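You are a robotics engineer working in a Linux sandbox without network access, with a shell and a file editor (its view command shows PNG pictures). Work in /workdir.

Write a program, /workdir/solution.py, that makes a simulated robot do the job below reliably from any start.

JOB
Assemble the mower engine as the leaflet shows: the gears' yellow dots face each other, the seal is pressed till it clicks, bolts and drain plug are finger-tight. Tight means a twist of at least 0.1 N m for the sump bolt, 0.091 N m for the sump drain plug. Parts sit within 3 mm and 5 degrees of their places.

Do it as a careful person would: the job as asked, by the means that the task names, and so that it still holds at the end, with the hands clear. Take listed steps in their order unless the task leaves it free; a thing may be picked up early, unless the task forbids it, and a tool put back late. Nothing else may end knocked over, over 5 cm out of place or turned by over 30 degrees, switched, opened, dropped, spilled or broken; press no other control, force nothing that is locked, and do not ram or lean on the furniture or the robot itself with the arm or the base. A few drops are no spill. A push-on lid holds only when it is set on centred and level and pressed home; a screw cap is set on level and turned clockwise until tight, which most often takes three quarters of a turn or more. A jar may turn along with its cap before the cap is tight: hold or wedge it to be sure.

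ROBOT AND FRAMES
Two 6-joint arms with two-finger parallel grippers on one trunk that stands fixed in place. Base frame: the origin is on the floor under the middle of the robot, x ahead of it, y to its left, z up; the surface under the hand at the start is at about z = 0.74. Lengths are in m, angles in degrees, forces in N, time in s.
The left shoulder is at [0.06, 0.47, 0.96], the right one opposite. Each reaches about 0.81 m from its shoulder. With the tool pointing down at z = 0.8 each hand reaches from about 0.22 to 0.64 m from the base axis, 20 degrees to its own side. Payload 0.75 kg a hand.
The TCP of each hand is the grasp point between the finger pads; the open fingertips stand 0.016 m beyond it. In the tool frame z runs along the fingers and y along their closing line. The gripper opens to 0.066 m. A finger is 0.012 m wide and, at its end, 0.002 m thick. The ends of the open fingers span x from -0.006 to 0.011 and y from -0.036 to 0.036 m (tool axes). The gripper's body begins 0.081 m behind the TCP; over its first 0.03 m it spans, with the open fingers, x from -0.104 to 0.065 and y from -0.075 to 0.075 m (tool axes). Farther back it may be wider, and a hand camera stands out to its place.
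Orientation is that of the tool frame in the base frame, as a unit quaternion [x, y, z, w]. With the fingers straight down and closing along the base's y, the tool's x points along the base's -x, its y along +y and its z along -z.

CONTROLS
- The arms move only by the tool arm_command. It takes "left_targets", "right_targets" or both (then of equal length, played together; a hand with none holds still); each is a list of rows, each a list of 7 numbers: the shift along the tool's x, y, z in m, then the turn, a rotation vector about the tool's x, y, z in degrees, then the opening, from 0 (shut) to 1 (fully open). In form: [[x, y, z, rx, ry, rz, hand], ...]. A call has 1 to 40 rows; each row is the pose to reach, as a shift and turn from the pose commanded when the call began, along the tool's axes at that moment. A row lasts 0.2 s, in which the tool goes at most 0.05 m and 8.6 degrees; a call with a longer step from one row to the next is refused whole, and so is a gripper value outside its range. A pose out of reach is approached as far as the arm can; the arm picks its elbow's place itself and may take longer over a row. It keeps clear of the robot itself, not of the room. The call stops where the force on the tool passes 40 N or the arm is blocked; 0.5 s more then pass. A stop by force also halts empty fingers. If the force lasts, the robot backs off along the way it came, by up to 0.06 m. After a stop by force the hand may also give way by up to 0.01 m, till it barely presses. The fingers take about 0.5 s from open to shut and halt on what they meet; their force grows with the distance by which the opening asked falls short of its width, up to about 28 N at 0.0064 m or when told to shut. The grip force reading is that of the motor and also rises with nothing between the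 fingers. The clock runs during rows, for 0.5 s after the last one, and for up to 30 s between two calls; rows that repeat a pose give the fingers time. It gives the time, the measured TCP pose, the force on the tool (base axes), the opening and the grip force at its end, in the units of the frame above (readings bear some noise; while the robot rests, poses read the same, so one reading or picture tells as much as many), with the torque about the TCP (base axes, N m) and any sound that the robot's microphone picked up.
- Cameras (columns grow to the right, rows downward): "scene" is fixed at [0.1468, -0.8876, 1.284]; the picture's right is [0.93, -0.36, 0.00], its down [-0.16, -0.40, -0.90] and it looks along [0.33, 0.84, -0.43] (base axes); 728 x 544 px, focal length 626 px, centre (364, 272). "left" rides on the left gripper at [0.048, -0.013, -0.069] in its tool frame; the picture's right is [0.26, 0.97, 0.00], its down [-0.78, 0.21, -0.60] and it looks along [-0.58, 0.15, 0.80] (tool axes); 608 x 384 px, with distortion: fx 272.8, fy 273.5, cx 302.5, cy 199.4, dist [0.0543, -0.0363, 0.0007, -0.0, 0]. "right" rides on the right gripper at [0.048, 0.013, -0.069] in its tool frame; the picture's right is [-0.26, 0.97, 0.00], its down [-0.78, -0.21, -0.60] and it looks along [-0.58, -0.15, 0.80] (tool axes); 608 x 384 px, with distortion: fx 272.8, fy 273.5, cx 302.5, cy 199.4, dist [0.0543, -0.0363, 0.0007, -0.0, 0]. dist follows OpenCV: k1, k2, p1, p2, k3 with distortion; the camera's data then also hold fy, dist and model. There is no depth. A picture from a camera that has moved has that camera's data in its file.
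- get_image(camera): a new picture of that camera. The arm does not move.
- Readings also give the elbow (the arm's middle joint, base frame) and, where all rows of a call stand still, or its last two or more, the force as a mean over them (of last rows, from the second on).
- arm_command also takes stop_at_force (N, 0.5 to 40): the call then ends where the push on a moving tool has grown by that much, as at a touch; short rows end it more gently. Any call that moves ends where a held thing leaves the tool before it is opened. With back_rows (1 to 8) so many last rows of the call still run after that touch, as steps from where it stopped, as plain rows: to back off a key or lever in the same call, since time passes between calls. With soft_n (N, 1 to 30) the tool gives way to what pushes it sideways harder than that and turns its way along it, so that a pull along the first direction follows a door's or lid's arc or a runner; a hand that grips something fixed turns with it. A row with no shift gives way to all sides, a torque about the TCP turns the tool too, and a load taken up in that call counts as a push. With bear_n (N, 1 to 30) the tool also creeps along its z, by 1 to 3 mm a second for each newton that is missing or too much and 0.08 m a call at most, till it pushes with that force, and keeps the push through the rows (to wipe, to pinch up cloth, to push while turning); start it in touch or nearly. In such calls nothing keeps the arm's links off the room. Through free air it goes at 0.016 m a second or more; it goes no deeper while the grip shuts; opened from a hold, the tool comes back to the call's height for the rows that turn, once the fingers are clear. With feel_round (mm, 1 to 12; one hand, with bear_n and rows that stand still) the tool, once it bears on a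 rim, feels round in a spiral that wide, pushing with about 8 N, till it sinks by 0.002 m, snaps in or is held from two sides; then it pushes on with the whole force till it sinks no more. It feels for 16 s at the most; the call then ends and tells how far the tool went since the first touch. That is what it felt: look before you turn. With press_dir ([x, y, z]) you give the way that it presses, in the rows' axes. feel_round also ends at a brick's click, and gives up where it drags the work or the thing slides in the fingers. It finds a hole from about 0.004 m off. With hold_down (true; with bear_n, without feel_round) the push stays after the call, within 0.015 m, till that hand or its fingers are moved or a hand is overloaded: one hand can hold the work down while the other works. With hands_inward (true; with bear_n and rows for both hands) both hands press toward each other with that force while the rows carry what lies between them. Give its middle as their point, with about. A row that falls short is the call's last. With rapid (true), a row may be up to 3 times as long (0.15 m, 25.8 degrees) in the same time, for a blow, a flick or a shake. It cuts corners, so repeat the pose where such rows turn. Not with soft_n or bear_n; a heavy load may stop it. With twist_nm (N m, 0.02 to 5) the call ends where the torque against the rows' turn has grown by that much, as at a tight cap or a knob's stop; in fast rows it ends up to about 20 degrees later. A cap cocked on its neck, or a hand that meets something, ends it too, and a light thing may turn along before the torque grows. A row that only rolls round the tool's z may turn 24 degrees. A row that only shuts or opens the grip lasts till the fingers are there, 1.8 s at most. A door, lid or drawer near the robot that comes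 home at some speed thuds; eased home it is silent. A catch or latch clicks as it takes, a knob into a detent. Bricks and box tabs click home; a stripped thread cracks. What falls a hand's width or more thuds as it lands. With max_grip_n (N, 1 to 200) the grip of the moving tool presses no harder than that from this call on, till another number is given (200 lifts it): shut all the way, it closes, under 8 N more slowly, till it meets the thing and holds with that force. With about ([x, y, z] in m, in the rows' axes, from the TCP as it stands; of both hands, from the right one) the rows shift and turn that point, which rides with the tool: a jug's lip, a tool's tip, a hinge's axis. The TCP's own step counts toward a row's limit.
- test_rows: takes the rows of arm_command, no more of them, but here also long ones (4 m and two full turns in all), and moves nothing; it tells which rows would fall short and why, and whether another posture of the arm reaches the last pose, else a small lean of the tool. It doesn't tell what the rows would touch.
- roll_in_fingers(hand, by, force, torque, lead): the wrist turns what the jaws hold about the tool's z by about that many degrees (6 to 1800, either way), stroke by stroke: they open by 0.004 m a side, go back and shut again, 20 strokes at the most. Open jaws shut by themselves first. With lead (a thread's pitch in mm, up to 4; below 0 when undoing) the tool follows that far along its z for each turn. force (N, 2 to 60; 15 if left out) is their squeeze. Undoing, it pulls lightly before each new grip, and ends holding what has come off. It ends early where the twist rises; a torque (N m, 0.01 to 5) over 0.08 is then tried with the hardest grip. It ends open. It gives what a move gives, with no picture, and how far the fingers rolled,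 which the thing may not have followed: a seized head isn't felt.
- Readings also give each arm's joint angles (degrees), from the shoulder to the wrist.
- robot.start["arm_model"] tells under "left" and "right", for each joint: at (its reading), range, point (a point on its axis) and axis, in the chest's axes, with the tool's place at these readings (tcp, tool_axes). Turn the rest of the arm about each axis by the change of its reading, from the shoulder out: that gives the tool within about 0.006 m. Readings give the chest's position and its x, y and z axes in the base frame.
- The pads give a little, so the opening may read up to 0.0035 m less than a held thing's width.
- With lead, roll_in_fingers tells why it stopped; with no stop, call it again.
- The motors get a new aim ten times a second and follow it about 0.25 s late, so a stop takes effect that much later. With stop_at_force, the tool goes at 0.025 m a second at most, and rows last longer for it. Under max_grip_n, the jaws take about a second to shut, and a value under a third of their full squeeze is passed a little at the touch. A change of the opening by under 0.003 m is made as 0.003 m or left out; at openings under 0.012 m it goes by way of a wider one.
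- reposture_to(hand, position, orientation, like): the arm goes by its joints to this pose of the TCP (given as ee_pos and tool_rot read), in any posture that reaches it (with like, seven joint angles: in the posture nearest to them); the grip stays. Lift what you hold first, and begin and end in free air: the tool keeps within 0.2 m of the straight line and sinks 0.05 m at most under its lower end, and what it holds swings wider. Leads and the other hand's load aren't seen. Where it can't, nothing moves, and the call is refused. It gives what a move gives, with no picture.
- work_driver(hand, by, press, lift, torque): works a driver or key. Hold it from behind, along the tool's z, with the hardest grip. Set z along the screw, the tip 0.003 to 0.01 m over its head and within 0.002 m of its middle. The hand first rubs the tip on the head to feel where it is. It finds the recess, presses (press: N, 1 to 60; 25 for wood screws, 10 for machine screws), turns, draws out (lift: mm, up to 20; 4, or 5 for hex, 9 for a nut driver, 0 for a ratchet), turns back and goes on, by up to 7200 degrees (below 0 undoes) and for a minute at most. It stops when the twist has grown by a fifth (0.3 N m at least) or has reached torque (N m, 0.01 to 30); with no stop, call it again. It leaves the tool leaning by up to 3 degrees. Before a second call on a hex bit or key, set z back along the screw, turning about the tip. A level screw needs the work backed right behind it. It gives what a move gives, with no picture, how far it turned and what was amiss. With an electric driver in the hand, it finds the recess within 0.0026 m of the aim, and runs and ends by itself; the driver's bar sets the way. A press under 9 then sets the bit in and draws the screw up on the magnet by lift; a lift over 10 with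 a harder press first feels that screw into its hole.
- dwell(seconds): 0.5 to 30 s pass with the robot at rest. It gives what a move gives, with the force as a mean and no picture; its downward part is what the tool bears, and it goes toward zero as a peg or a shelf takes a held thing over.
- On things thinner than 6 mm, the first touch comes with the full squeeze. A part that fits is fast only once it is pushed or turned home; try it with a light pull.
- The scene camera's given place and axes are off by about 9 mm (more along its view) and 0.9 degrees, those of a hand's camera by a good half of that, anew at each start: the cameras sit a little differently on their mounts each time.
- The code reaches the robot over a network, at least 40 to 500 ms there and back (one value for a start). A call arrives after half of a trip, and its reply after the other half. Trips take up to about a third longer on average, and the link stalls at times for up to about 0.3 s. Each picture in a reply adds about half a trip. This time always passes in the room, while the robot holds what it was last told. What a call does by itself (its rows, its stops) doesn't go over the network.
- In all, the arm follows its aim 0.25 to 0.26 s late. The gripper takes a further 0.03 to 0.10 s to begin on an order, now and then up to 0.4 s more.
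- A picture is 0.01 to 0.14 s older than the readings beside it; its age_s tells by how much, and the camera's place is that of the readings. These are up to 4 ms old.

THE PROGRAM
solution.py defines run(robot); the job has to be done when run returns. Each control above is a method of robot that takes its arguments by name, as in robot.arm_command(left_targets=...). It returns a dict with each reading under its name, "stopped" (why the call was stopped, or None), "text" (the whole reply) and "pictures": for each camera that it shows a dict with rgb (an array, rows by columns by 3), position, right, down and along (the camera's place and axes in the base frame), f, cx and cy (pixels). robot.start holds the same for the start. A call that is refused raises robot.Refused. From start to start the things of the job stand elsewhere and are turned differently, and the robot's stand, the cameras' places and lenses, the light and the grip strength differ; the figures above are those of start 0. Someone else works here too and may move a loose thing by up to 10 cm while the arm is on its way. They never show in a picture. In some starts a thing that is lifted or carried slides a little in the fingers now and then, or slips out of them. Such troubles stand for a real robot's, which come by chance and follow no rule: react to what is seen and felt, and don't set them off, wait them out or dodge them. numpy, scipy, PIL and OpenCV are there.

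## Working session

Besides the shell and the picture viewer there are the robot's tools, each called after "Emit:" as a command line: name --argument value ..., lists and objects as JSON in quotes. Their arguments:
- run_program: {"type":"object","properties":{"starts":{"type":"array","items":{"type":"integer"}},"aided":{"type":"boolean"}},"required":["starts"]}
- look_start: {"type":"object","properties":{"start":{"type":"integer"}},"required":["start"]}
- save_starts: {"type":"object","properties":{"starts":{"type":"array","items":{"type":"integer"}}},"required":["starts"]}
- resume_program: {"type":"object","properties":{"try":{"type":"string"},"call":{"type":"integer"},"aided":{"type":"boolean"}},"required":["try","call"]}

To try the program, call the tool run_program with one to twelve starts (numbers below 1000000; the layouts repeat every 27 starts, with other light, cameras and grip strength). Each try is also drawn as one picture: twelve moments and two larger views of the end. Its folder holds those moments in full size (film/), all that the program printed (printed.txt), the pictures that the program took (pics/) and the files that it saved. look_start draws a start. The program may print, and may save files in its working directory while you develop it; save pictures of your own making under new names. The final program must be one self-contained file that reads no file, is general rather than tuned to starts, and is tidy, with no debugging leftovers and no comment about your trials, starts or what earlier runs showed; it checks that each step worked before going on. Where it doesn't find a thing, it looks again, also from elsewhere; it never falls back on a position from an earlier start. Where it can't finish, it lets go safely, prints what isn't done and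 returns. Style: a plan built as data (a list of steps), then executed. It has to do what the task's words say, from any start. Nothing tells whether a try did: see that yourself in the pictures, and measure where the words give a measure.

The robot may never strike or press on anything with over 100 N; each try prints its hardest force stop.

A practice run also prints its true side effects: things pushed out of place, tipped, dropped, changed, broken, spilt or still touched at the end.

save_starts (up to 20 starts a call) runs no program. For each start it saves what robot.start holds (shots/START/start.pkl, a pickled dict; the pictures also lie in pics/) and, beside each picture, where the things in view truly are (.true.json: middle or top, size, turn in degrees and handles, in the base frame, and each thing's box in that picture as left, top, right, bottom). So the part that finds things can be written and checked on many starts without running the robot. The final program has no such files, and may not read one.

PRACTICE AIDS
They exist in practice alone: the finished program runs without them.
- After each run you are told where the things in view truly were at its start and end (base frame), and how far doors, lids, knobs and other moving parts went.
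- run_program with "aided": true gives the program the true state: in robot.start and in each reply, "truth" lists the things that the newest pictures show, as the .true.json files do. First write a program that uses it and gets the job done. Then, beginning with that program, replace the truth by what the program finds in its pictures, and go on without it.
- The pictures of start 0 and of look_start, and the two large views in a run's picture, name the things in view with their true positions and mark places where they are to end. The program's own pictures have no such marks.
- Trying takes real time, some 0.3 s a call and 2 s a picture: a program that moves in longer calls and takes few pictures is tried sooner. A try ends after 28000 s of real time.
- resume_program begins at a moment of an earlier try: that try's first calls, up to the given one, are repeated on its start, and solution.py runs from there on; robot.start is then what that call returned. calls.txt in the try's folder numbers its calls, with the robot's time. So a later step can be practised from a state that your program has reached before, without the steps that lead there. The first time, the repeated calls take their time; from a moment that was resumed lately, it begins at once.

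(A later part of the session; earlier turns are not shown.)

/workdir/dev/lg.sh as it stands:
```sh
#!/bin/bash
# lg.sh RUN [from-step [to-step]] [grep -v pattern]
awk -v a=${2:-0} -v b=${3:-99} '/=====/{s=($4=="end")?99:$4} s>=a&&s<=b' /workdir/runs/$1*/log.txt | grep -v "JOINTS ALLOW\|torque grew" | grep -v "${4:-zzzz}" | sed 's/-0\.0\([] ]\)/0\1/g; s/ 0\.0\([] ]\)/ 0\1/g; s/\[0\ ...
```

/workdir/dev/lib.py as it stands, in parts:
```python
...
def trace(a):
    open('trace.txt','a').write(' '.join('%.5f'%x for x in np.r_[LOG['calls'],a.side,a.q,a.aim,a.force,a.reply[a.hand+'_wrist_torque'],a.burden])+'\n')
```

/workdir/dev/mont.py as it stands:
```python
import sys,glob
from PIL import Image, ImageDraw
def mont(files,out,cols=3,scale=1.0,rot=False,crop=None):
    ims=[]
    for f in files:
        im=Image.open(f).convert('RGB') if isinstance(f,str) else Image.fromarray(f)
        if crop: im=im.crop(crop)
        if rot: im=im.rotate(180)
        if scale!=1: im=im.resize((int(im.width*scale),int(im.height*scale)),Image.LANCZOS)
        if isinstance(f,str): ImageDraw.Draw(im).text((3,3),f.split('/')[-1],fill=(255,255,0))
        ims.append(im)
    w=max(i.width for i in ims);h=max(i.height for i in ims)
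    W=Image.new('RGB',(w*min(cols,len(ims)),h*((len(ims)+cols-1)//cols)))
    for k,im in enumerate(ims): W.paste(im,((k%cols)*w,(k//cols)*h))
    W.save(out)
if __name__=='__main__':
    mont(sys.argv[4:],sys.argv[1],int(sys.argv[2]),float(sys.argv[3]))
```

```bash
cd /workdir; cat dev/src/c_arm.py dev/src/h_room.py dev/src/i_plan.py
```

```text
# ---------------------------------------------------------------------------- arms

OPEN = 66 * MM
FINGER = np.array([(9.0, 0, 15.2), (-0.3, 0, 14.9), (-1.7, 0, 13.2), (8.8, 2.1, 14.2), (-1.2, 2.1, 13.6),
                   (-22.8, 5.9, -45.5), (20, 5, -40), (20.6, 27.7, -44.4), (-14, 24, -45),
                   (-26, 8, -60), (14, 8, -60), (15, 30, -60), (-18, 30, -60)]) * MM


def finger_corners(width):
    """The corners of the two fingers in the tool's frame."""
    return [(FINGER + [0, width / 2, 0]) * [1, side, 1] for side in (1, -1)]


def eased(count):
    return [t * t * (3 - 2 * t) for t in np.arange(1, count + 1) / count]


class Arm:
    """One arm with its camera. Its poses are true ones, by way of the calibrated errors."""

    # joint zeros, camera's place and turn, give under weight, base's place and lean, link lengths
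    SPREAD = np.r_[np.array([0.7, 0.7, 0.7, 4, 3, 2]) * DEG, [5 * MM] * 3, np.array([0.5, 0.5, 0.1]) * DEG,
                   np.array([0.1, 0.15, 0.1]) * DEG, [2 * MM] * 3, [0.3 * DEG] * 2, [1 * MM] * 2]
    # how far a joint trails its aim, how much it gives to a N m, and how its resting place scatters
    PLAY = np.array([0.15, 0.75, 0.38, 0.15, 0.17, 0.15]) * DEG
    GIVE = np.array([0, 0.195, 0.08, 0.5, 0.5, 0]) * DEG
    SPRING = np.array([1.3, 0.26, 0.14, 3, 0.8, 3]) * DEG
    SCATTER = np.array([0.06, 0.1, 0.11, 0.08, 0.13, 0.1]) * DEG
    # the torque (N m) against which the shoulder still rises freely
    STRENGTH = 9.35

    def __init__(self, robot, hand):
        self.robot, self.hand = robot, hand
        self.side = -1 if hand == 'left' else 1
        self.chain = Chain(self.side, np.array([0.06, -0.47 * self.side, 0.96]))
        self.errors, self.tips, self.wood = np.zeros(len(self.SPREAD)), np.eye(4), None
        self.read(robot.start)
        self.mount = inverse(self.chain.forward(self.q)) @ View(robot.start['pictures'][hand]).T
        self.aim, self.sure, self.opening, self.burden = self.q.copy(), False, OPEN, 0.0
        self.leads = np.array([-self.PLAY, self.PLAY])

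    def read(self, reply):
        self.q = self.chain.from_reply(reply, self.hand)
        self.width = reply[self.hand + '_gripper_width']
        self.force = np.array(reply[self.hand + '_contact_force'])
        return reply

    def hand_pose(self, q, e):
        bent = q + e[:6] + np.r_[0, e[12:14], 0, e[14], 0] * self.chain.weight(q)
        T = turned(self.chain.links(bent, e[20:22])[0], rot([e[18], e[19], 0]), self.chain.shoulder)
        return shifted(T, e[15:18])

    def camera_pose(self, q, errors=None):
        e = self.errors if errors is None else errors
        return self.hand_pose(q, e) @ nudged(self.mount, e[6:12])

    def tool_pose(self, q):
        return self.hand_pose(q, self.errors) @ self.tips

    @property
    def tool(self):
        return self.tool_pose(self.q)

    @property
    def strained(self):
        return self.chain.strain(self.q, self.tool, self.burden) > self.STRENGTH

    def joints_for(self, T):
        """The readings at which the tool truly has this pose; None out of reach."""
        q = self.rough_joints(T)
        if self.chain.leeway(q) < -5 * DEG:
            return None
        for _ in range(3):
            q = q + np.linalg.solve(self.chain.jacobian(q + self.errors[:6]), gap(self.tool_pose(q), T))
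        return q if self.chain.leeway(q) > 0 and norm(gap(self.tool_pose(q), T)) < 1e-4 else None

    def rough_joints(self, T):
        moved = T.copy()
        moved[..., :3, 3] -= self.errors[15:18] + T[..., :3, 2] * self.tips[2, 3]
        return self.chain.backward(moved) - self.errors[:6]

    def sag(self, q):
        """The joints give twice as much to a load as to the weight that their motors know of."""
        return -self.GIVE * self.chain.weight(q, 2 * self.burden)

    def rows_between(self, a, b):
        way = gap(self.chain.forward(a), self.chain.forward(b))
        rolls_only = np.abs(a - b)[:5].max() < 1e-9
        return max(norm(way[:3]) / 0.042, norm(way[3:]) / ((18 if rolls_only else 7.5) * DEG), 1e-6)

    def bridged(self, aims):
        """These aims, with more between those that are too far apart for one row."""
        return [q for a, b in zip([self.aim, *aims], aims) for q in np.linspace(a, b, int(self.rows_between(a, b) / 1.1) + 2)[1:]]

    def send(self, aims, opening=None, **options):
        """Plays joint aims as rows; says whether all of them ran."""
        aims, opening = self.bridged(aims), self.opening if opening is None else opening
        for first in range(0, len(aims), 40):
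            back = inverse(self.chain.forward(self.aim))
            steps = [back @ self.chain.forward(q) for q in aims[first:first + 40]]
            rows = [[*map(float, T[:3, 3]), *map(float, rotvec(T[:3, :3]) / DEG), float(np.clip(opening / OPEN, 0, 1))]
                    for T in steps]
            self.reply = self.read(self.robot.arm_command(**{self.hand + '_targets': rows}, **options))
            self.aim, self.opening = aims[first:first + 40][-1], opening
            trace(self)  #dev
            if self.reply['stopped'] or 'out of reach' in self.reply['text']:
                self.aim, self.sure = self.q + self.sag(self.q), False
                return False
        return True

    def resume(self):
        """In free air, makes the commanded pose known again."""
        if not self.sure:
            self.aim = self.q + self.sag(self.q)
            T = self.chain.forward(self.aim)
            try:
                self.read(self.robot.reposture_to(hand=self.hand, position=T[:3, 3].tolist(),
                                                  orientation=Rotation.from_matrix(T[:3, :3]).as_quat().tolist()))
                self.sure = True
            except self.robot.Refused:
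                pass

    def follow(self, path, extra=0.0, free=True, **options):
        """Leads the joints through these readings, each by as much as its friction asks."""
        steps = np.diff([self.q, *path], axis=0)
        travel = np.abs(steps).sum(0)
        lead, aims = self.leads.mean(0), []
        for q, step in zip(path, steps):
            lead = np.where((travel > 0.04 * DEG) & (step != 0), np.where(step > 0, self.leads[1], self.leads[0]), lead)
            aims.append(q + self.sag(q) + lead + extra)
        ran = self.send(aims, **options)
        if ran and free:
            short = np.clip(path[-1] - self.q, -0.5 * DEG, 0.5 * DEG) * (travel > 1.5 * DEG)
            self.leads += short * (0.15 * (self.leads == lead) + 0.1)
        return ran

    def paced(self, way, pace):
        """Rows along a close-set way of readings, with a gentle start and end."""
        rows = np.cumsum([0, *map(self.rows_between, way, way[1:])])
        count = int(rows[-1] / pace) + 4
        speeds = np.minimum(np.minimum(np.arange(count), np.arange(count)[::-1]) + 0.7, 3)
        return list(np.array([np.interp(np.cumsum(speeds) / speeds.sum() * rows[-1], rows, joint) for joint in np.transpose(way)]).T)

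    def swing(self, q):
        """Goes by the joints to these readings."""
        return self.follow(self.paced(np.linspace(self.q, q, 20), 1.0) + [q])

    def ladder(self, q):
        """Readings from these straight up, or up by the shoulder where the arm cannot."""
        rungs = [q]
        while len(rungs) < 15:
            higher = self.joints_for(shifted(self.tool_pose(rungs[-1]), UP * 15 * MM))
            steady = higher is not None and np.abs(higher - rungs[-1]).max() < 12 * DEG
            rungs.append(higher if steady else rungs[-1] - np.eye(6)[1] * 1.5 * DEG)
        return rungs

    def line(self, T, speed):
        """The readings along a straight line to this pose, one for each row."""
        start = self.tool
        way = gap(start, T)
        path = [self.joints_for(nudged(start, way * t))
                for t in eased(int(max(norm(way[:3]), norm(way[3:]) * 0.2) / speed / 0.2) + 2)]
        if any(q is None for q in path):
            raise Trouble('the %s arm does not reach' % self.hand)
        return path

    def glide(self, T, speed=0.06, **options):
        return self.follow(self.line(T, speed), **options)

    def settle(self, T, point, slack, tries=10):
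        """Trims the pose till it is within slack of T, as seen at a point, by the joints that do it best.

        The rows of slack weigh a nudge. Returns what is left, in slacks.
        """
        in_tool, extra = carry(inverse(T), point), np.zeros(6)
        for attempt in range(tries + 1):
            here = self.tool @ pose(in_tool)
            miss = slack @ gap(here, T @ pose(in_tool))
            if norm(miss) < 1 or attempt == tries:
                return norm(miss)
            J = slack @ self.chain.jacobian(self.q + self.errors[:6], here[:3, 3])
            options, stiff = [], self.chain.strain(self.q, here, self.burden) > self.STRENGTH + 0.4
            for chosen in np.array(list(itertools.product((0, 1), repeat=6)))[1:]:
                A = J * chosen
                step = np.linalg.solve(A.T @ A + np.eye(6) / (10 * DEG) ** 2, A.T @ miss)
                if step[1] >= 0 or not stiff:
                    options.append((norm(miss - A @ step) ** 2 + ((A * self.SCATTER) ** 2).sum(), step))
            goal = self.q + min(options, key=lambda option: option[0])[1]
            if not self.follow([goal], extra):
                raise Trouble('the %s arm is held up' % self.hand)
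            extra += 0.35 * np.clip(goal - self.q, -0.4 * DEG, 0.4 * DEG)

    def bear(self, T, force, rows=4):
        """Leans on what the tool touches at this pose with a straight force."""
        q = self.joints_for(T)
        if q is None:
            raise Trouble('the %s arm does not reach' % self.hand)
        torque = self.chain.jacobian(q + self.errors[:6])[:3].T @ force
        aim = q + self.sag(q) + self.SPRING * torque + self.PLAY * np.tanh(self.SPRING * torque / self.PLAY)
        return self.send([self.aim + (aim - self.aim) * t for t in eased(rows)] + [aim])

    def relax(self):
        self.bear(self.tool, np.zeros(3), 3)

    def haul(self, T):
        """Lifts a heavy load to the height of this pose and draws it in till the shoulder has strength to spare.

        Far out the shoulder only creeps, so the elbow does the lifting.
        """
        across = np.cross(UP, unit((T[:3, 3] - self.chain.shoulder) * [1, 1, 0]))
        kept, free = np.vstack([np.r_[across, 0, 0, 0], np.eye(6)[2:]]), [0, 2, 3, 4, 5]
        for _ in range(250):
            below = T[2, 3] - self.tool[2, 3]
            if not self.strained and below < 12 * MM:
                return
            for rise in (30 * MM, 10 * MM, 0, -10 * MM):
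                q, goal = self.q.copy(), shifted(T, UP * min(rise - below, 0))
                for _ in range(3):
                    q[free] += np.linalg.solve((kept @ self.chain.jacobian(q))[:, free], kept @ gap(self.tool_pose(q), goal))
                if self.chain.leeway(q) > -3 * DEG:
                    break
            aim = q + self.sag(q) - np.eye(6)[1] * 2.3 * DEG
            if not self.send([self.aim + (aim - self.aim) * t for t in eased(6)] + [aim] * 24):
                break
            note('haul', self.q / DEG, self.tool[2, 3] - T[2, 3], float(self.chain.strain(self.q, self.tool, self.burden)))  #dev
        raise Trouble('the %s arm cannot lift its load' % self.hand)

    def grip(self, opening):
        self.send([self.aim] * 3, opening)

    def roll(self, angle, opening, **options):
        """Sets the fingers, then rolls them clockwise; says whether they got all the way."""
        return self.send([self.aim] * 2 + [self.aim + np.eye(6)[5] * self.side * angle], opening, **options)

    def look(self):
        view = View(self.robot.get_image(camera=self.hand)['pictures'][self.hand])
        seen = self.chain.backward(view.T @ inverse(self.mount))
        if np.abs(seen - self.q).max() > 0.06 * DEG:
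            self.q = seen
        view.arm, view.q, view.width = self, self.q.copy(), self.width
        return self.place(view)

    def place(self, view):
        view.tool, view.T = self.tool_pose(view.q), self.camera_pose(view.q)
        view.hide([carry(view.tool, corners) for corners in finger_corners(view.width)])
        return view


# ---------------------------------------------------------------------------- room for the hand

def section(x0, x1, y0, y1, z, step, filled=False):
    """Points round a rectangle across the tool, or all over it; in millimetres."""
    xs, ys = (np.linspace(a, b, int((b - a) / step) + 2) for a, b in ((x0, x1), (y0, y1)))
    return [(x, y, z) for x in xs for y in ys if filled or x in (x0, x1) or y in (y0, y1)]


FINGER_SKIN = np.vstack([section(*(np.interp(-z, (-15.5, 45, 81), side) for side in
                                   ((-1.5, -23, -27), (9.5, 21, 21), (0, 5.5, 8), (2.3, 28, 28))), z, 3 + (15.5 - z) / 8)
                         for z in (15.5, 12.5, 9, 5, 0, -6, -13, -21, -30, -40, -51, -63, -75)]) * MM
BODY_SKIN = np.vstack([section(*sides, 14, filled=True) for sides in (
    (-20, 20, -78, 78, -79), (-38, 32, -78, 78, -92), (40, 58, -28, 28, -77), (67, 67, -28, 28, -88),
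    (-106, -60, -28, 28, -97), (-122, -122, -28, 28, -126))] + [section(-48, 48, -48, 48, z, 24) for z in (-140, -170, -200, -230)]) * MM


def hand_points(width):
    """Points on the hand at this opening, in the tool's frame."""
    finger = FINGER_SKIN + [0, width / 2, 0]
    return np.vstack([finger, finger * [1, -1, 1], BODY_SKIN])


class Relief:
    """The heights of the things on the bench, grown sideways by several margins."""

    CORNER, SIZE, MARGINS = np.array([0.1, -0.8]), (900, 1600), np.array([0, 1, 2, 3, 5, 8, 12])

    def __init__(self, things):
        heights = np.zeros(self.SIZE, np.float32)
        for thing in things:
            points = carry(thing.T, thing.shape.cloud)
            np.maximum.at(heights, self.cells(points), points[:, 2].astype(np.float32))
        heights = cv2.morphologyEx(heights, cv2.MORPH_CLOSE, np.ones((3, 3)))
        self.maps = np.dstack([cv2.dilate(heights, cv2.getStructuringElement(cv2.MORPH_ELLIPSE, (2 * m + 1,) * 2))
                               for m in self.MARGINS])

    def cells(self, points):
        return tuple(np.clip((points[..., k] - self.CORNER[k]) / MM + 0.5, 0, self.SIZE[k] - 1).astype(int) for k in (0, 1))

    def room(self, poses, points, upright, floor):
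        """For each pose of these points, how near they come to a thing; room above one counts upright times."""
        placed = (points @ np.swapaxes(poses[..., :3, :3], -1, -2) + poses[..., None, :3, 3]).astype(np.float32)
        over = np.maximum(placed[..., 2:] - self.maps[self.cells(placed)], 0)
        room = np.hypot(self.MARGINS.astype(np.float32) * MM, upright * over).min((-1, -2))
        return np.where(placed[..., 2].min(-1) > BENCH + floor, np.minimum(room, 12 * MM), 0)

    def free_spots(self, bench, radius):
        """Places in the middle of the bench that are open for this radius, the most open first."""
        free = np.zeros(self.SIZE, np.uint8)
        cv2.fillConvexPoly(free, cv2.convexHull(np.int32(self.cells(bench)[::-1]).T.copy()), 1)
        places = np.array(list(itertools.product(np.arange(0.26, 0.62, 0.01), np.arange(-0.42, 0.42, 0.01))))
        room = cv2.distanceTransform(free * (self.maps[..., 0] == 0), cv2.DIST_L2, 5)[self.cells(places)] * MM
        spots = []
        for i in np.argsort(-room)[:(room > radius).sum()]:
            if all(norm(places[i] - spot) > 35 * MM for spot in spots):
                spots.append(places[i])
        return spots


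# ---------------------------------------------------------------------------- grips

# How a kind is held: the width between the fingers, how far down its axis the fingertips go and its greatest
# width across the fingers' way (mm), and the tool's pitches to that axis. A kind's first hold seats it. The others,
# at a cost, only move it on the bench: the tool may be rolled, and the thing lie askew till the fingers shut.
Hold = namedtuple('Hold', 'width floor across pitches cost roll askew', defaults=(range(0, 41, 10), 0, 0, 0))
ANY_PITCH = range(0, 141, 10)
HOLDS = {
    'timing gear': [Hold(38, 4, 42)], 'camshaft': [Hold(14, 54, 14, range(0, 71, 10))], 'governor gear': [Hold(43, 1.5, 47)],
    'sleeve': [Hold(12, 9.5, 12, ANY_PITCH)], 'washer': [Hold(35, -0.5, 36)], 'bearing': [Hold(42, 3, 44)],
    'dowel': [Hold(10, 12, 10, ANY_PITCH)], 'gasket': [Hold(17.5, -1.5, 19)], 'cover': [Hold(46, 27, 46)],
    'plug': [Hold(16, 11.2, 18.5, ANY_PITCH)], 'seal': [Hold(35.8, 2.5, 36)], 'pulley': [Hold(52, 4, 54)],
    'bolt': [Hold(13, 39.7, 15, ANY_PITCH), Hold(49, 19.5, 50, (82, 90, 98), 3, 90),
             *(Hold(8, floor, 8 + abs(askew) / 3.5, range(30, 141, 6), (30 - floor) / 8 + (askew / 25) ** 2, 0, askew)
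               for floor in (22, 15, 8, 1) for askew in (0, 18, -18, 35, -35, 50, -50))],
}
BURDENS = {'camshaft': 0.45, 'cover': 0.45}
# The gasket buckles in a firm grip: the fingers shut on it only to this width.
GENTLE = {'gasket': 17 * MM}
KEYED, THREADED = ('timing gear', 'camshaft', 'gasket', 'cover'), ('bolt', 'plug')


def awkwardness(arm, tools, rise, relief=None, width=OPEN, burden=0.0):
    """The cost of each of these tool poses, to be come down to from this much higher with the fingers so wide."""
    cost = np.full(len(tools), np.inf)
    slant, skew = np.arccos(np.clip(-tools[:, 2, 2], -1, 1)), np.abs(tools[:, 2, 1])
    some = np.flatnonzero((slant < 56 * DEG) & (skew < 0.7))
    low, high = arm.rough_joints(tools[some]), arm.rough_joints(pose(UP * rise) @ tools[some])
    leeway = np.minimum(arm.chain.leeway(low), arm.chain.leeway(high))
    strain = np.maximum(arm.chain.strain(low, tools[some], burden) - arm.STRENGTH + 0.1, 0)
    cost[some] = np.where((leeway > 1.5 * DEG) & (np.abs(low - high).max(-1) < 60 * DEG),
                          (np.maximum(15 * DEG - leeway, 0) / (7 * DEG)) ** 2 + 3 * strain, np.inf)
    if relief:
        some = np.isfinite(cost)
        room = relief.room(tools[some], hand_points(width), 3.0, -1.6 * MM - 5 * MM * skew[some])
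        cost[some] += np.where(room > 0.5 * MM, 12 * np.exp(-room / (1.5 * MM)) + (12 * MM - room) / (30 * MM), np.inf)
    return cost + (slant / (25 * DEG)) ** 2 + (skew / 0.2) ** 2


def grip_sites(kind):
    """Where and facing which way the fingers may take a kind."""
    if kind != 'gasket':
        return np.array([pose(rotation=rot_z(heading * DEG)) for heading in range(0, 360, 6 if kind in THREADED else 10)])
    band, eyes = Shape(1).line(belt(WALL, 0), 0, 1, 0).edges, np.array(DOWELS_AT + BOLTS_AT)
    band = band[norm(band[:, None, :2] - eyes).argmin(0)]
    return np.array([pose((np.r_[eye, 0] + 0.7 * outward) * MM, rot_z(bearing(along * way)))
                     for eye, along, outward in zip(eyes, band[:, 3:6], band[:, 6:]) for way in (1, -1)])


@functools.cache
def grips(kind, hold):
    """The tool's poses in the frame of a thing that it holds so, by pitch and site."""
    sites, table = grip_sites(kind), []
    for pitch in np.union1d(hold.pitches, np.negative(hold.pitches)) * DEG:
        axes = tool_axes(0, pitch)
        pad = np.array([4, 0, 15 - (3 - 5 * abs(np.cos(pitch)) if hold.cost else 4 * abs(np.sin(pitch)))])
        lowest = ((np.array([(-1, 0, 15), (9, 0, 15), (-4, 0, 7), (10.5, 0, 7)]) - pad) @ axes[2]).min()
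        table.append(sites @ pose(UP * (hold.floor - lowest) * MM, axes @ rot_z((hold.roll + hold.askew) * DEG)) @ pose(-pad * MM))
    return np.array(table)


def squared(grip, hold):
    """What becomes of a grip once the fingers have shut."""
    return turned(grip, rot(grip[:3, 2] * -hold.askew * DEG), carry(grip, [4 * MM, 0, 0]))


def drawbacks(kind, hold, grips):
    """The cost of grips that take a hexagon by its corners, or hide a bolt's shank behind its head."""
    if kind not in THREADED or hold.cost:
        return 0.0
    off_flats = wrap(np.arctan2(grips[..., 1, 0], grips[..., 0, 0]), 60 * DEG) / (30 * DEG)
    end_on = np.abs(grips[..., 2, :3] @ unit(np.array([44, 0, -82]))) > np.cos(27 * DEG)
    return 2.0 * off_flats ** 2 if kind == 'plug' else 0.5 * off_flats ** 2 + 5.0 * end_on


def grip_costs(arm, kind, hold, T, rise, relief=None, spare=3 * MM):
    table = grips(kind, hold)
    costs = awkwardness(arm, T @ table.reshape(-1, 4, 4), rise, relief, hold.across * MM + 2 * spare, BURDENS.get(kind, 0))
    return costs.reshape(table.shape[:2]) + hold.cost + drawbacks(kind, hold, table)


# ---------------------------------------------------------------------------- the plan

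# Where a part goes in the engine's frame: its place, and the heights of its foot where it first meets
# the engine, where it is let go and where it ends (all in mm); its turn; and what is done to it then.
Step = namedtuple('Step', 'kind at mouths release seat force turn finish', defaults=(0, 0.0, None))
CRANK = (146, 120)
PLAN = [
    Step('timing gear', (0, 0), CRANK, 61.6, 61.6, 18, bearing(CAM_AT)),
    Step('camshaft', CAM_AT, [39], 27, 27, 12, bearing(CAM_AT) + np.pi),
    Step('governor gear', GOVERNOR_AT, [86.5], 62.8, 62.8),
    Step('sleeve', GOVERNOR_AT, [86.5], 73.5, 73.5),
    Step('washer', (0, 0), CRANK, 80, 75.6),
    Step('bearing', (0, 0), CRANK, 77.6, 77.6, 30),
    *(Step('dowel', at, [RIM], 61.7, 61.7, 30) for at in DOWELS_AT),
    Step('gasket', (0, 0), [81.7], 75.7, RIM),
    Step('cover', (0, 0), [146, 111.5, 88], 73.5, 73.5, 18),
    *(Step('bolt', at, [98.2], 70, 60.7, finish='screw') for at in BOLTS_AT),
    Step('plug', PLUG_AT, [103.8], 104.3, 95.2, finish='screw'),
    Step('seal', (0, 0), CRANK, 112.7, 108, finish='press'),
    Step('pulley', (0, 0), [146], 119.9, 119.9, 30),
]
HOVER, THREAD = 30 * MM, 1.25 * MM
DETOUR, ATTEMPTS = 3.0, 5

Pick = namedtuple('Pick', 'cost arm hold grip')


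def cheapest(options):
    return min(options, key=lambda option: option[0])


class Routes:
    """The ways in which the arms can bring a part to its place."""

    def __init__(self, shop, step, thing):
        self.arms, self.thing, self.kind, self.hold = shop.arms, thing, step.kind, HOLDS[step.kind][0]
        self.relief, self.burden = shop.relief(thing), BURDENS.get(step.kind, 0)
        self.spots = self.relief.free_spots(shop.bench, norm(thing.shape.cloud - thing.shape.cloud.mean(0)).max() + 6 * MM)
        self.goal, self.rise = shop.place_of(step, step.release), (step.mouths[0] - step.release + 12) * MM
        self.seats = [grip_costs(arm, self.kind, self.hold, self.goal, self.rise, self.relief, 1.5 * MM) for arm in self.arms]
        if self.kind not in KEYED:
            self.seats = [costs.min(1, keepdims=True) for costs in self.seats]
        self.least = np.min(self.seats) + (0 if 0 in LOOKS[self.kind].leans else 5)

    def picks(self, T, hold, relief, onward=(0, 0)):
        for arm, then in zip(self.arms, onward):
            costs = grip_costs(arm, self.kind, hold, T, HOVER, relief) + then
            best = np.unravel_index(costs.argmin(), costs.shape)
            yield Pick(costs[best], arm, hold, grips(self.kind, hold)[best])

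    def direct(self, T, relief=None):
        return cheapest(self.picks(T, self.hold, relief, self.seats))

    def easiest(self):
        return cheapest(self.picks(self.thing.T, self.hold, self.relief))

    def spot_for(self, load):
        spot = self.stopover(load.arm, load.grip, load.hold)[1]
        if spot is None:
            raise Trouble('there is no room to lay the %s down' % self.kind)
        return spot

    def best_pick(self, detour):
        """The pick that leads straight to the seat, unless a stop on the bench makes all easier."""
        best, easy = self.direct(self.thing.T, self.relief), []
        for hold in HOLDS[self.kind]:
            if cheapest([best, *easy]).cost > hold.cost:
                easy += self.picks(self.thing.T, hold, self.relief)
        for pick in sorted(easy, key=lambda pick: pick.cost)[:3]:
            if pick.cost + detour + self.least < best.cost:
                onward, _ = self.stopover(pick.arm, squared(pick.grip, pick.hold), pick.hold)
                best = cheapest([best, pick._replace(cost=pick.cost + detour + onward)])
        return best

    def seating(self, arm, grip, hold):
        """The cost of seating the part from this grip, and its pose for that."""
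        goals = np.array([spun(self.goal, turn) for turn in np.arange(0, 1 if self.kind in KEYED else 360, 5) * DEG])
        costs = awkwardness(arm, goals @ grip, self.rise, self.relief, (hold.across + 3) * MM, self.burden)
        return cheapest(zip(costs + (drawbacks(self.kind, hold, grip) if hold == self.hold else np.inf), goals))

    def stopover(self, arm, grip, hold):
        """The cost of going on from this grip by way of a place on the bench, and the part's pose there."""
        turns, lying = [rot_z(turn) for turn in np.arange(0, 360, 15) * DEG], lean(self.thing.T) > 70 * DEG
        rests = turns * (0 in LOOKS[self.kind].leans) + [R @ self.thing.T[:3, :3] for R in turns if lying]
        rests = [set_on_bench(self.thing.at(pose(rotation=R))).T for R in rests]
        guesses = []
        for spot in self.spots:
            poses = pose([*spot, 0]) @ rests
            costs = awkwardness(arm, poses @ grip, HOVER, burden=self.burden)
            some = np.argsort(costs)[:min(np.isfinite(costs).sum(), 12 if lying or self.kind in KEYED else 1)]
            guesses += [(costs[i] + self.direct(poses[i]).cost, poses[i]) for i in some]
        best = np.inf, None
        for guess, T in sorted(guesses, key=lambda guess: guess[0]):
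            if guess < best[0] - 0.7:
                down = awkwardness(arm, T[None] @ grip, HOVER, self.relief, (hold.across + 6) * MM, self.burden)[0]
                best = cheapest([best, (down + self.direct(T, self.relief).cost, T)])
        return best
```

```bash
cd /workdir/dev; cat lib.py show.py; OMP_NUM_THREADS=1 python show.py 036_start4 33 34 35
```

```text
"""dev loader: execs the src parts into this module"""
import glob as _g, os as _os, sys, pickle, time
for _f in sorted(_g.glob('/workdir/dev/src/*.py')):
    exec(compile(open(_f).read(), _f, 'exec'))
np.set_printoptions(precision=2, suppress=True, linewidth=220)
sys.path.insert(0, '/workdir/dev')
from mont import mont
class FakeRobot:
    def __init__(s, start): s.start = start
def dump_views(views, arms, name, **more):
    out = []
    for v in views:
        d = dict(v.__dict__); d['arm'] = v.arm.hand; out.append({k: x for k, x in d.items() if not k.startswith('_')})
    pickle.dump(dict(views=out, arms={a.hand: dict(errors=a.errors, mount=a.mount, **({'tips': a.tips, 'wood': a.wood})) for a in arms}, **more), open(name, 'wb'))
def load_views(name):
    D = pickle.load(open(name, 'rb'))
    R = FakeRobot(pickle.load(open('/workdir/shots/0/start.pkl', 'rb')))
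    A = {h: Arm(R, h) for h in ('left', 'right')}
    for h, a in A.items(): a.__dict__.update(D['arms'][h])
    V = []
    for d in D['views']:
        v = View.__new__(View); v.__dict__.update(d); v.arm = A[d['arm']]; V.append(v)
    for a in A.values():
        if a.wood is None and any(v.arm is a for v in V): a.wood = wood_colour([v for v in V if v.arm is a])
    return A, V, D
def overlay(v, things, p, half, n=300, gamma=.7, others=()):
    """crop around p with the things' visible edges drawn"""
    uv0=v.project(np.array(p,float));r=half/((p-v.eye)@v.T[:3,2])*v.focal[0];k=n/(2*r)
    M=np.array([[k,0,n/2-k*uv0[0]],[0,k,n/2-k*uv0[1]]]);im=cv2.warpAffine(v.rgb,M,(n,n),flags=cv2.INTER_CUBIC)
    im=(255*(im/255)**gamma).astype(np.uint8)
    for t in things:
        s=Sighting(t,v,[o for o in list(things)+list(others) if o is not t],0)
        for u in v.project(carry(t.T,s.points))@M[:,:2].T+M[:,2]:
            if abs(u).max()<5000: cv2.circle(im,tuple(int(x) for x in np.round(u*8)),6,(255,0,255),-1,cv2.LINE_AA,3)
    return im

NAMES={'timing gear':'timing gear','camshaft':'camshaft','governor gear':'governor gear','governor sleeve':'sleeve','thrust washer':'washer','ball bearing':'bearing','dowel pin':'dowel','sump gasket':'gasket','sump cover':'cover','drive pulley':'pulley','oil seal':'seal','sump drain plug':'plug','sump bolt':'bolt'}
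def all_truth(n):
    import json
    out=[]
    for f in _g.glob('/workdir/shots/%d/pics/*.true.json'%(n%27)):
        t=json.load(open(f))
        for e in (t if isinstance(t,list) else t['things']):
            if e['name'] in NAMES and not any(o['name']==e['name'] and norm(np.subtract(o['centre'],e['centre']))<.004 for o in out): out.append(e)
    return out

def report(kind,count,F): pass
def load_shop(n,robot=None):
    A,V,D=load_views(f'/workdir/data/s{n}.pkl');K,bench=pickle.load(open(f'/workdir/data/k{n}.pkl','rb'))
    S=Shop(robot or A['left'].robot)
    for a in S.arms: a.__dict__.update(D['arms'][a.hand]); a.wood=A[a.hand].wood
    S.things=[Thing(*k) for k in K if not(n==2 and k[0]=='gasket stand')];S.bench=bench
    return S
SCALE=np.repeat([MM,DEG],3)
LOG=dict(calls=0,t=0,n=0,robot=None)
def fmt(a):
    if isinstance(a,(float,np.floating)): return '%.2f'%a
    if isinstance(a,np.ndarray): return '['+' '.join('%.1f'%x for x in a.ravel())+']'
    if isinstance(a,Hold): return 'H(%g,%g,%g)'%(a.floor,a.roll,a.askew)
    if isinstance(a,tuple): return '('+' '.join(map(fmt,a))+')'
    return str(a)
def note(*a,view=None,things=()):
    tag=''
    if view is not None:
        LOG['n']+=1;tag=' #%d'%LOG['n'];_os.makedirs('v',exist_ok=True)
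        d={k:x for k,x in view.__dict__.items() if k not in('hidden',)};d['arm']=view.arm.hand;d['wood']=view.arm.wood
        pickle.dump((d,[(t.kind,t.T) for t in things],a[0]),open('v/%d.pkl'%LOG['n'],'wb'))
    open('log.txt','a').write('%4d %5.0f '%(LOG['calls'],LOG['t'])+' '.join(map(fmt,a))+tag+'\n')
class Spy:
    """counts calls, logs stops and sounds"""
    def __init__(s,robot): s.r=robot;s.start=robot.start;s.Refused=robot.Refused;LOG['robot']=s;s.truth=None
    def __getattr__(s,name):
        def call(**k):
            try: r=getattr(s.r,name)(**k)
            except s.Refused as e: note('REFUSED',name,str(e)[:200]);raise
            LOG['calls']+=1;LOG['t']=r.get('t',LOG['t']);s.truth=r.get('truth') or s.truth
            for key in r:
                if (key=='stopped' or key not in s.start and 'mean' not in key and key!='truth') and r[key] and 'torque grew' not in str(r[key]) and 'allow a turn' not in key and 'stopped in' not in key: note(key.upper(),r[key])
            open('texts.txt','a').write('--- %d %s\n%s\n'%(LOG['calls'],name,r['text'] if name!='get_image' else ''))
            return r
        return call
class _A: pass
def load_note(run,n):
    d,th,tag=pickle.load(open(_g.glob('/workdir/runs/%s/v/%d.pkl'%(run,n))[0],'rb'));v=View.__new__(View);v.__dict__.update(d);v.arm=_A();v.arm.wood=d['wood'];v.arm.hand=d['arm']
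    v.hide([carry(v.tool,c) for c in finger_corners(v.width)]);return v,[Thing(*t) for t in th],tag
def start_number(): return int(_os.getcwd().split('start')[-1])
def save_state(S,name):
    keys=('errors','tips','wood','mount','aim','sure','opening','leads','q','width')
    pickle.dump(dict(arms=[{k:getattr(a,k) for k in keys} for a in S.arms],things=[(t.kind,t.T,S.mounted.index(t)+1 if t in S.mounted else 0) for t in S.things],bench=S.bench,calls=LOG['calls'],surveys=S.surveys),open(name,'wb'))
def load_state(name,robot):
    D=pickle.load(open(name,'rb'));S=Shop(FakeRobot(pickle.load(open('/workdir/shots/0/start.pkl','rb'))));S.robot=robot;S.bench=D['bench'];LOG['calls']=D['calls'];S.surveys=D.get('surveys',1)
    for a,d in zip(S.arms,D['arms']): a.__dict__.update(d);a.robot=robot
    for k,T,m in sorted(D['things'],key=lambda e:e[2]):
        S.things.append(Thing(k,T))
        if m: S.mounted.append(S.things[-1])
    return S
def keep(S,views):
    dump_views(views,S.arms,'survey%d.pkl'%S.surveys)
    pickle.dump(([(k.kind,k.T,k.score) for k in S.things],S.bench),open('known%d.pkl'%S.surveys,'wb'))
def drive(robot,state=None,steps=range(17)):
    """dev driver: from a saved state (resume), the saved survey of this start, or a new survey"""
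    import traceback
    n=start_number()
    if state: S=load_state('/workdir/runs/%s.pkl'%state,Spy(robot))
    elif _os.path.exists('/workdir/data/k%d.pkl'%n):
        S=load_shop(n,Spy(robot));S.surveys=1
        for a in S.arms: a.resume(); a.swing(station(a,*PARK))
    else:
        S=Shop(Spy(robot));S.get_ready();note('ready',len(S.things),*[(t.kind,t.score) for t in S.things if t.score<.85])
    for i in steps:
        note('=====',i,PLAN[i].kind);save_state(S,'s%d.pkl'%i)
        try: S.carry_out(i,PLAN[i])
        except Exception as e: note('FAIL',traceback.format_exc()[-500:]);print('failed',i,PLAN[i].kind,e);return S
    note('===== end');save_state(S,'s%d.pkl'%(i+1));S.park(S.arms);return S
def trace(a):
    open('trace.txt','a').write(' '.join('%.5f'%x for x in np.r_[LOG['calls'],a.side,a.q,a.aim,a.force,a.reply[a.hand+'_wrist_torque'],a.burden])+'\n')
"""show.py RUN n n n ... [-w half_mm] [-raw] -> v/a.png"""
from lib import *
a=sys.argv[1:];raw='-raw' in a;full='-full' in a;half=None
if '-w' in a: i=a.index('-w');half=float(a[i+1])*MM;del a[i:i+2]
a=[x for x in a if x[0]!='-'];ims=[]
for x in a[1:]:
    run,n=x.split(':') if ':' in x else (a[0],x)
    v,th,tag=load_note(run+'*' if '_' not in run else run,int(n))
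    if full or not th: im=(255*(v.rgb/255)**.7).astype(np.uint8)
    else: im=overlay(v,[] if raw else th,th[0].middle,half or min(th[0].radius*1.5+6*MM,.09),330)
    im=np.ascontiguousarray(im);cv2.putText(im,'%s %s'%(n,tag),(3,12),0,.45,(255,255,0));ims.append(im)
mont(ims,'/workdir/v/a.png',2 if full else 4)
```

View /workdir/v/a.png

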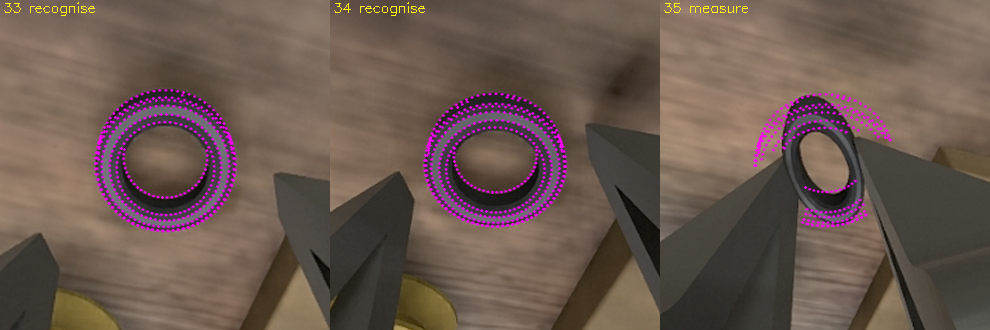

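```bash
cd /workdir/dev; OMP_NUM_THREADS=1 python show.py 036_start4 1 2 3 5 7 25 26 28 -w 30; ./lg.sh 035 14 14 | head -20; grep -n "plug" src/e_shapes.py src/g_find.py | cut -c1-220; grep -n "PLUG_AT" src/e_shapes.py | cut -c1-220
```

```text
798 ===== 14 plug
798 pick plug right 0.38 H(11.2,0,0) 10.00
800 recognise plug [0.1 0 0.1 0 0.0 -1.1] 1.25 #49
806 at grip [-1.0 -0.7 -1.5 -0.1 0.4 0.1] 2.49
807 recognise plug [-0.2 -0.1 0 0 0.0 -0.5] 1.12 #50
808 shut 16.90 33.30 [2.0 0 1.4 5.4 0.6 29.5]
810 slid? 0.81 0.65 [-5.5 0 -3.2 0.1 -33.1 0.2]
810 measure plug [0.2 -0.2 -0.3 0.1 1.1 -0.1] 0.81 16.90 #51
812 measure plug [0 0 -0.1 0 0.2 0] 0.93 16.90 #52
814 over mouth [-0.3 -0.5 0.3 0.2 0 0.1] 0.96 #53
815 entered 0.02 [-0.1 -1.0 0 0.2 0 0] [-3.8 -6.8 13.9]
817 measure plug [1.1 -0.1 0 0.1 0.9 0] 0.93 16.90 #54
824 over mouth [0.7 -0.4 2.9 1.2 -0.1 -0.1] 2.68 #55
825 entered -0.23 [0.5 -0.5 0 0.1 0.3 -0.3] [-1.9 -3.8 10.7]
827 measure plug [-0.8 0.2 -0.3 0.3 -0.6 0.8] 1.11 14.80 #56
834 over mouth [1.6 -0.1 1.8 0 0.3 -0.2] 3.26 #57
835 entered 0.77 [0.9 -0.2 0 -0.3 0.1 0] [-7.2 -9.9 14.2]
837 measure plug [0.2 0 -0.2 0 0.5 -0.1] 1.14 14.80 #58
844 over mouth [1.5 0.8 2.0 0.7 0.1 0.1] 4.15 #59
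845 entered 0.51 [1.2 0.7 0 0.3 -0.2 0] [-7.0 -9.7 15.8]
src/e_shapes.py:250:        'plug': Shape(12).lathe([(0, 0), (4.5, 0), (6, 3), (6, 8.6), (10.3, 8.6), (10.3, 10.2), (0, 10.2)])
src/g_find.py:17:    'governor gear': Looks(GREY, 2, (0,), 0.45), 'plug': Looks(YELLOW, 6, (0, 104, 55), 0.58),
159:CAM_AT, GOVERNOR_AT, PLUG_AT = (24.25, -53.3), (-37.1, -47.3), (-46.25, -19.45)
193:    shape = flange(0, 24.7, False, 'top foot').lathe(tube(0, 10, 24.7, 32.6), CAM_AT).lathe(tube(0, 11.3, 24.7, 30.3), PLUG_AT)
197:    return shape.bore(11.4, (0, 0), 34.5).bore(6.15, PLUG_AT, 30.3).done()
```

View /workdir/v/a.png

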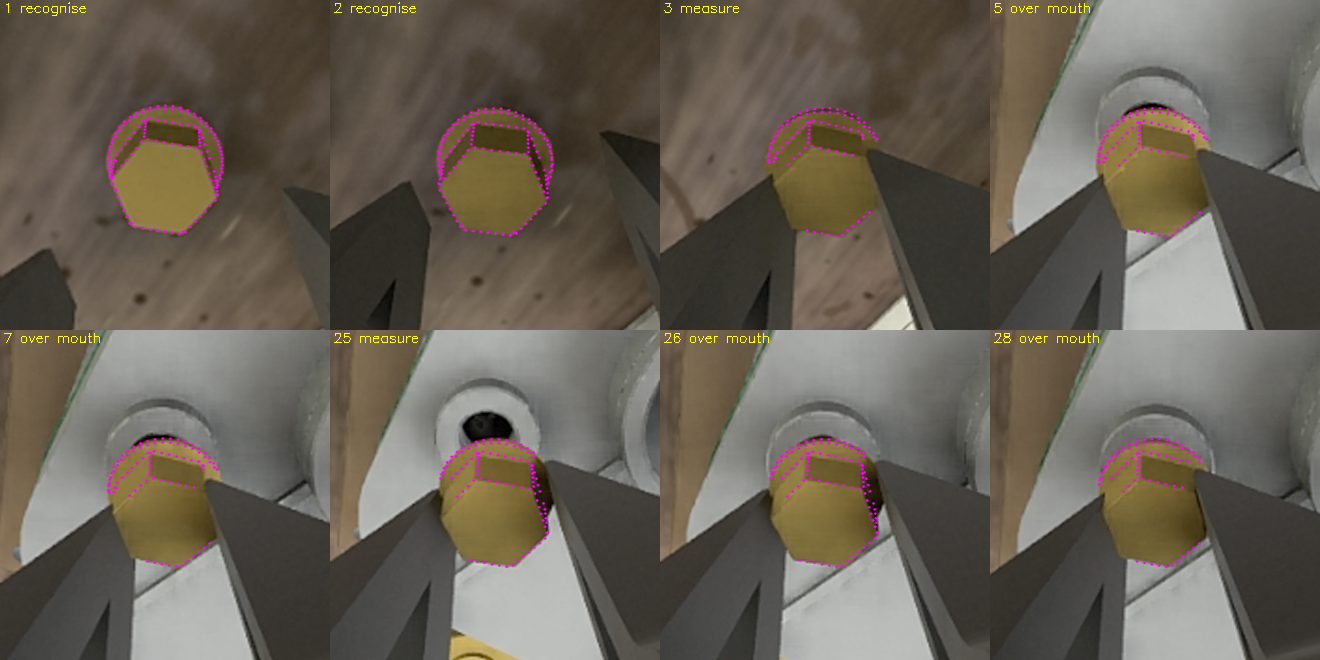

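```bash
cd /workdir/dev; cat > tr.py <<'E'
"""tr.py RUN from to : q-aim and force per call"""
import sys,glob,numpy as np
np.set_printoptions(precision=2,suppress=True,linewidth=200)
D=np.loadtxt(glob.glob('/workdir/runs/%s*/trace.txt'%sys.argv[1])[0])
for r in D[(D[:,0]>=int(sys.argv[2]))&(D[:,0]<=int(sys.argv[3]))]:
    print(int(r[0]),np.degrees(r[2:8]).round(1),np.degrees(r[2:8]-r[8:14]),r[14:17],r[17:20])
E
python tr.py 036 799 812; python tr.py 036 975 980; sed -n 245,257p src/e_shapes.py; grep -A14 -e "--- 1000 " -e "--- 999 " -e "--- 822 " ../runs/036_start4/texts.txt | grep -v left_ | cut -c1-200
```

```text
799 [32.2 56.7 48.1  2.9 74.  75.6] [ 0.09  0.73  0.18 -0.04  0.26 -0.19] [-7.7 -3.9  0.4] [-0.01 -0.13  0.03]
801 [32.1 57.9 49.   2.7 71.7 76.7] [ 0.09  0.46 -0.16  0.14  0.4  -0.36] [0.5 0.5 2.4] [-0.02  0.11 -0.04]
802 [32.1 58.  49.   2.8 71.7 76.8] [-0.07  0.39  0.37  0.41  0.13 -0.34] [-2.5 -0.8  1.2] [ 0.05  0.05 -0.01]
803 [32.1 58.  49.   2.5 71.7 76.8] [-0.05  0.32  0.35  0.22  0.13 -0.12] [-1.3 -1.4  1.2] [-0.05  0.16 -0.01]
804 [32.1 58.  49.6  2.5 71.  77.2] [-0.06  1.26  0.32  0.08 -0.13 -0.07] [ 5.4  2.6 -0.6] [-0.03  0.11  0.01]
805 [32.2 59.4 48.7  2.5 70.7 77.2] [ 0.12  0.89 -0.17 -0.4   0.61  0.45] [-7.5 -4.6  1.5] [-0.05 -0.06  0.  ]
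806 [32.2 59.4 48.6  2.5 70.7 76.9] [-0.05  1.46 -0.23  0.04  0.16  0.02] [ 4.5  2.6 -0.7] [-0.06  0.08 -0.01]
807 [32.1 59.4 49.2  2.6 70.4 76.9] [-0.1   1.44  0.26  0.14 -0.11 -0.11] [-0.6 -0.4 -0.3] [ 0.09 -0.05 -0.03]
808 [32.1 59.4 48.   2.6 71.4 77. ] [-0.08  1.41 -0.37  0.07  0.64  0.01] [-4.6 -3.5  0.9] [ 0.08 -0.08 -0.03]
810 [32.1 59.4 48.   2.6 71.4 77. ] [-0.08  1.4  -0.39  0.07  0.62  0.01] [-2.7 -2.8  1.8] [-0.01  0.01  0.04]
811 [32.2 57.6 46.5  2.5 75.3 77. ] [ 0.01  2.95 -0.03 -0.03  0.45 -0.06] [ 0.9  0.6 -4.1] [ 0.03 -0.1   0.01]
975 [31.9 58.9 47.6  3.1 72.5 76.3] [ 0.1   1.43 -0.35  0.    0.43  0.07] [-0.4 -0.3 -0.4] [ 0.   -0.13  0.  ]
976 [31.9 59.7 47.9  2.7 71.1 76.8] [-0.09  0.63 -0.34  0.19  0.48 -0.09] [1.1 0.3 2. ] [-0.03  0.13  0.02]
977 [31.9 59.7 48.4  2.7 70.6 76.8] [ 0.11  1.45 -0.03 -0.33  0.22  0.43] [ 5.6  3.2 -0.4] [-0.06  0.09  0.02]
979 [31.9 59.7 48.7  3.1 70.4 76.7] [ 0.05  1.46  0.24 -0.02  0.05  0.34] [ 2.4  1.9 -0.1] [-0.05  0.02  0.02]
980 [31.9 57.6 48.2  2.8 73.6 76.8] [ 0.11  2.65  0.61 -0.16 -0.08  0.08] [ 1.3  0.7 -2.8] [ 0.07 -0.11  0.03]
        'washer': Shape(19).lathe(tube(11.4, 17.85, 0, 1.8), shown=False).line(circle(11.4), 1.8).line(circle(17.85), 1.8).done(),
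        'bearing': Shape(23).lathe(tube(11.15, 22, 0, 12)).line(circle(14.2), 12).line(circle(19.05), 12).done(),
        'dowel': Shape(7).lathe([(0, 0), (3.9, 0), (5, 1.5), (5, 18.5), (3.9, 20), (0, 20)]).done(),
        'seal': Shape(19).lathe([(11.3, 0), (17, 0), (17.9, 1), (17.9, 7.5), (17.5, 8), (12.5, 8), (11.3, 5)]).line(circle(14.25), 8).line(circle(16.25), 8).done(),
        'pulley': Shape(29).lathe([(9.15, 0), (27, 0), (27, 2), (20, 11), (27, 18.5), (27, 20), (14, 20), (14, 22.9), (9.15, 22.9)]).done(),
        'plug': Shape(12).lathe([(0, 0), (4.5, 0), (6, 3), (6, 8.6), (10.3, 8.6), (10.3, 10.2), (0, 10.2)])
                         .prism(hexagon(16), 10.2, 19.8, shown='top corners foot').done(),
        'bolt': Shape(11).lathe([(0, 0), (2.7, 0), (4, 4), (4, 37), (8.5, 37), (8.5, 38.7), (0, 38.7)])
                         .prism(hexagon(13), 38.7, 49, shown='top corners').done(),
    }


SHAPES = shapes()
--- 822 arm_command
t: 1273.9
right_ee_pos: [0.3488, -0.0881, 0.8742]
right_tool_rot: [0.525, 0.851, 0.004, -0.006]
right_contact_force: [-1.1, -1.3, 13.5]
right_wrist_torque: [-0.18, 0.21, 0.03]
right_gripper_width: 0.0148
--
--- 999 arm_command
t: 1506.6
right_ee_pos: [0.3492, -0.0886, 0.8697]
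right_tool_rot: [0.53, 0.848, 0.007, -0.012]
right_contact_force: [-1.7, -0.6, 12.6]
right_wrist_torque: [-0.25, 0.15, 0.0]
right_gripper_width: 0.0148
--
--- 1000 arm_command
t: 1507.8
right_ee_pos: [0.3487, -0.0887, 0.8712]
right_tool_rot: [0.531, 0.847, 0.004, -0.013]
right_contact_force: [1.6, 1.6, -17.7]
right_wrist_torque: [0.22, -0.19, -0.1]
right_gripper_width: 0.0148
```

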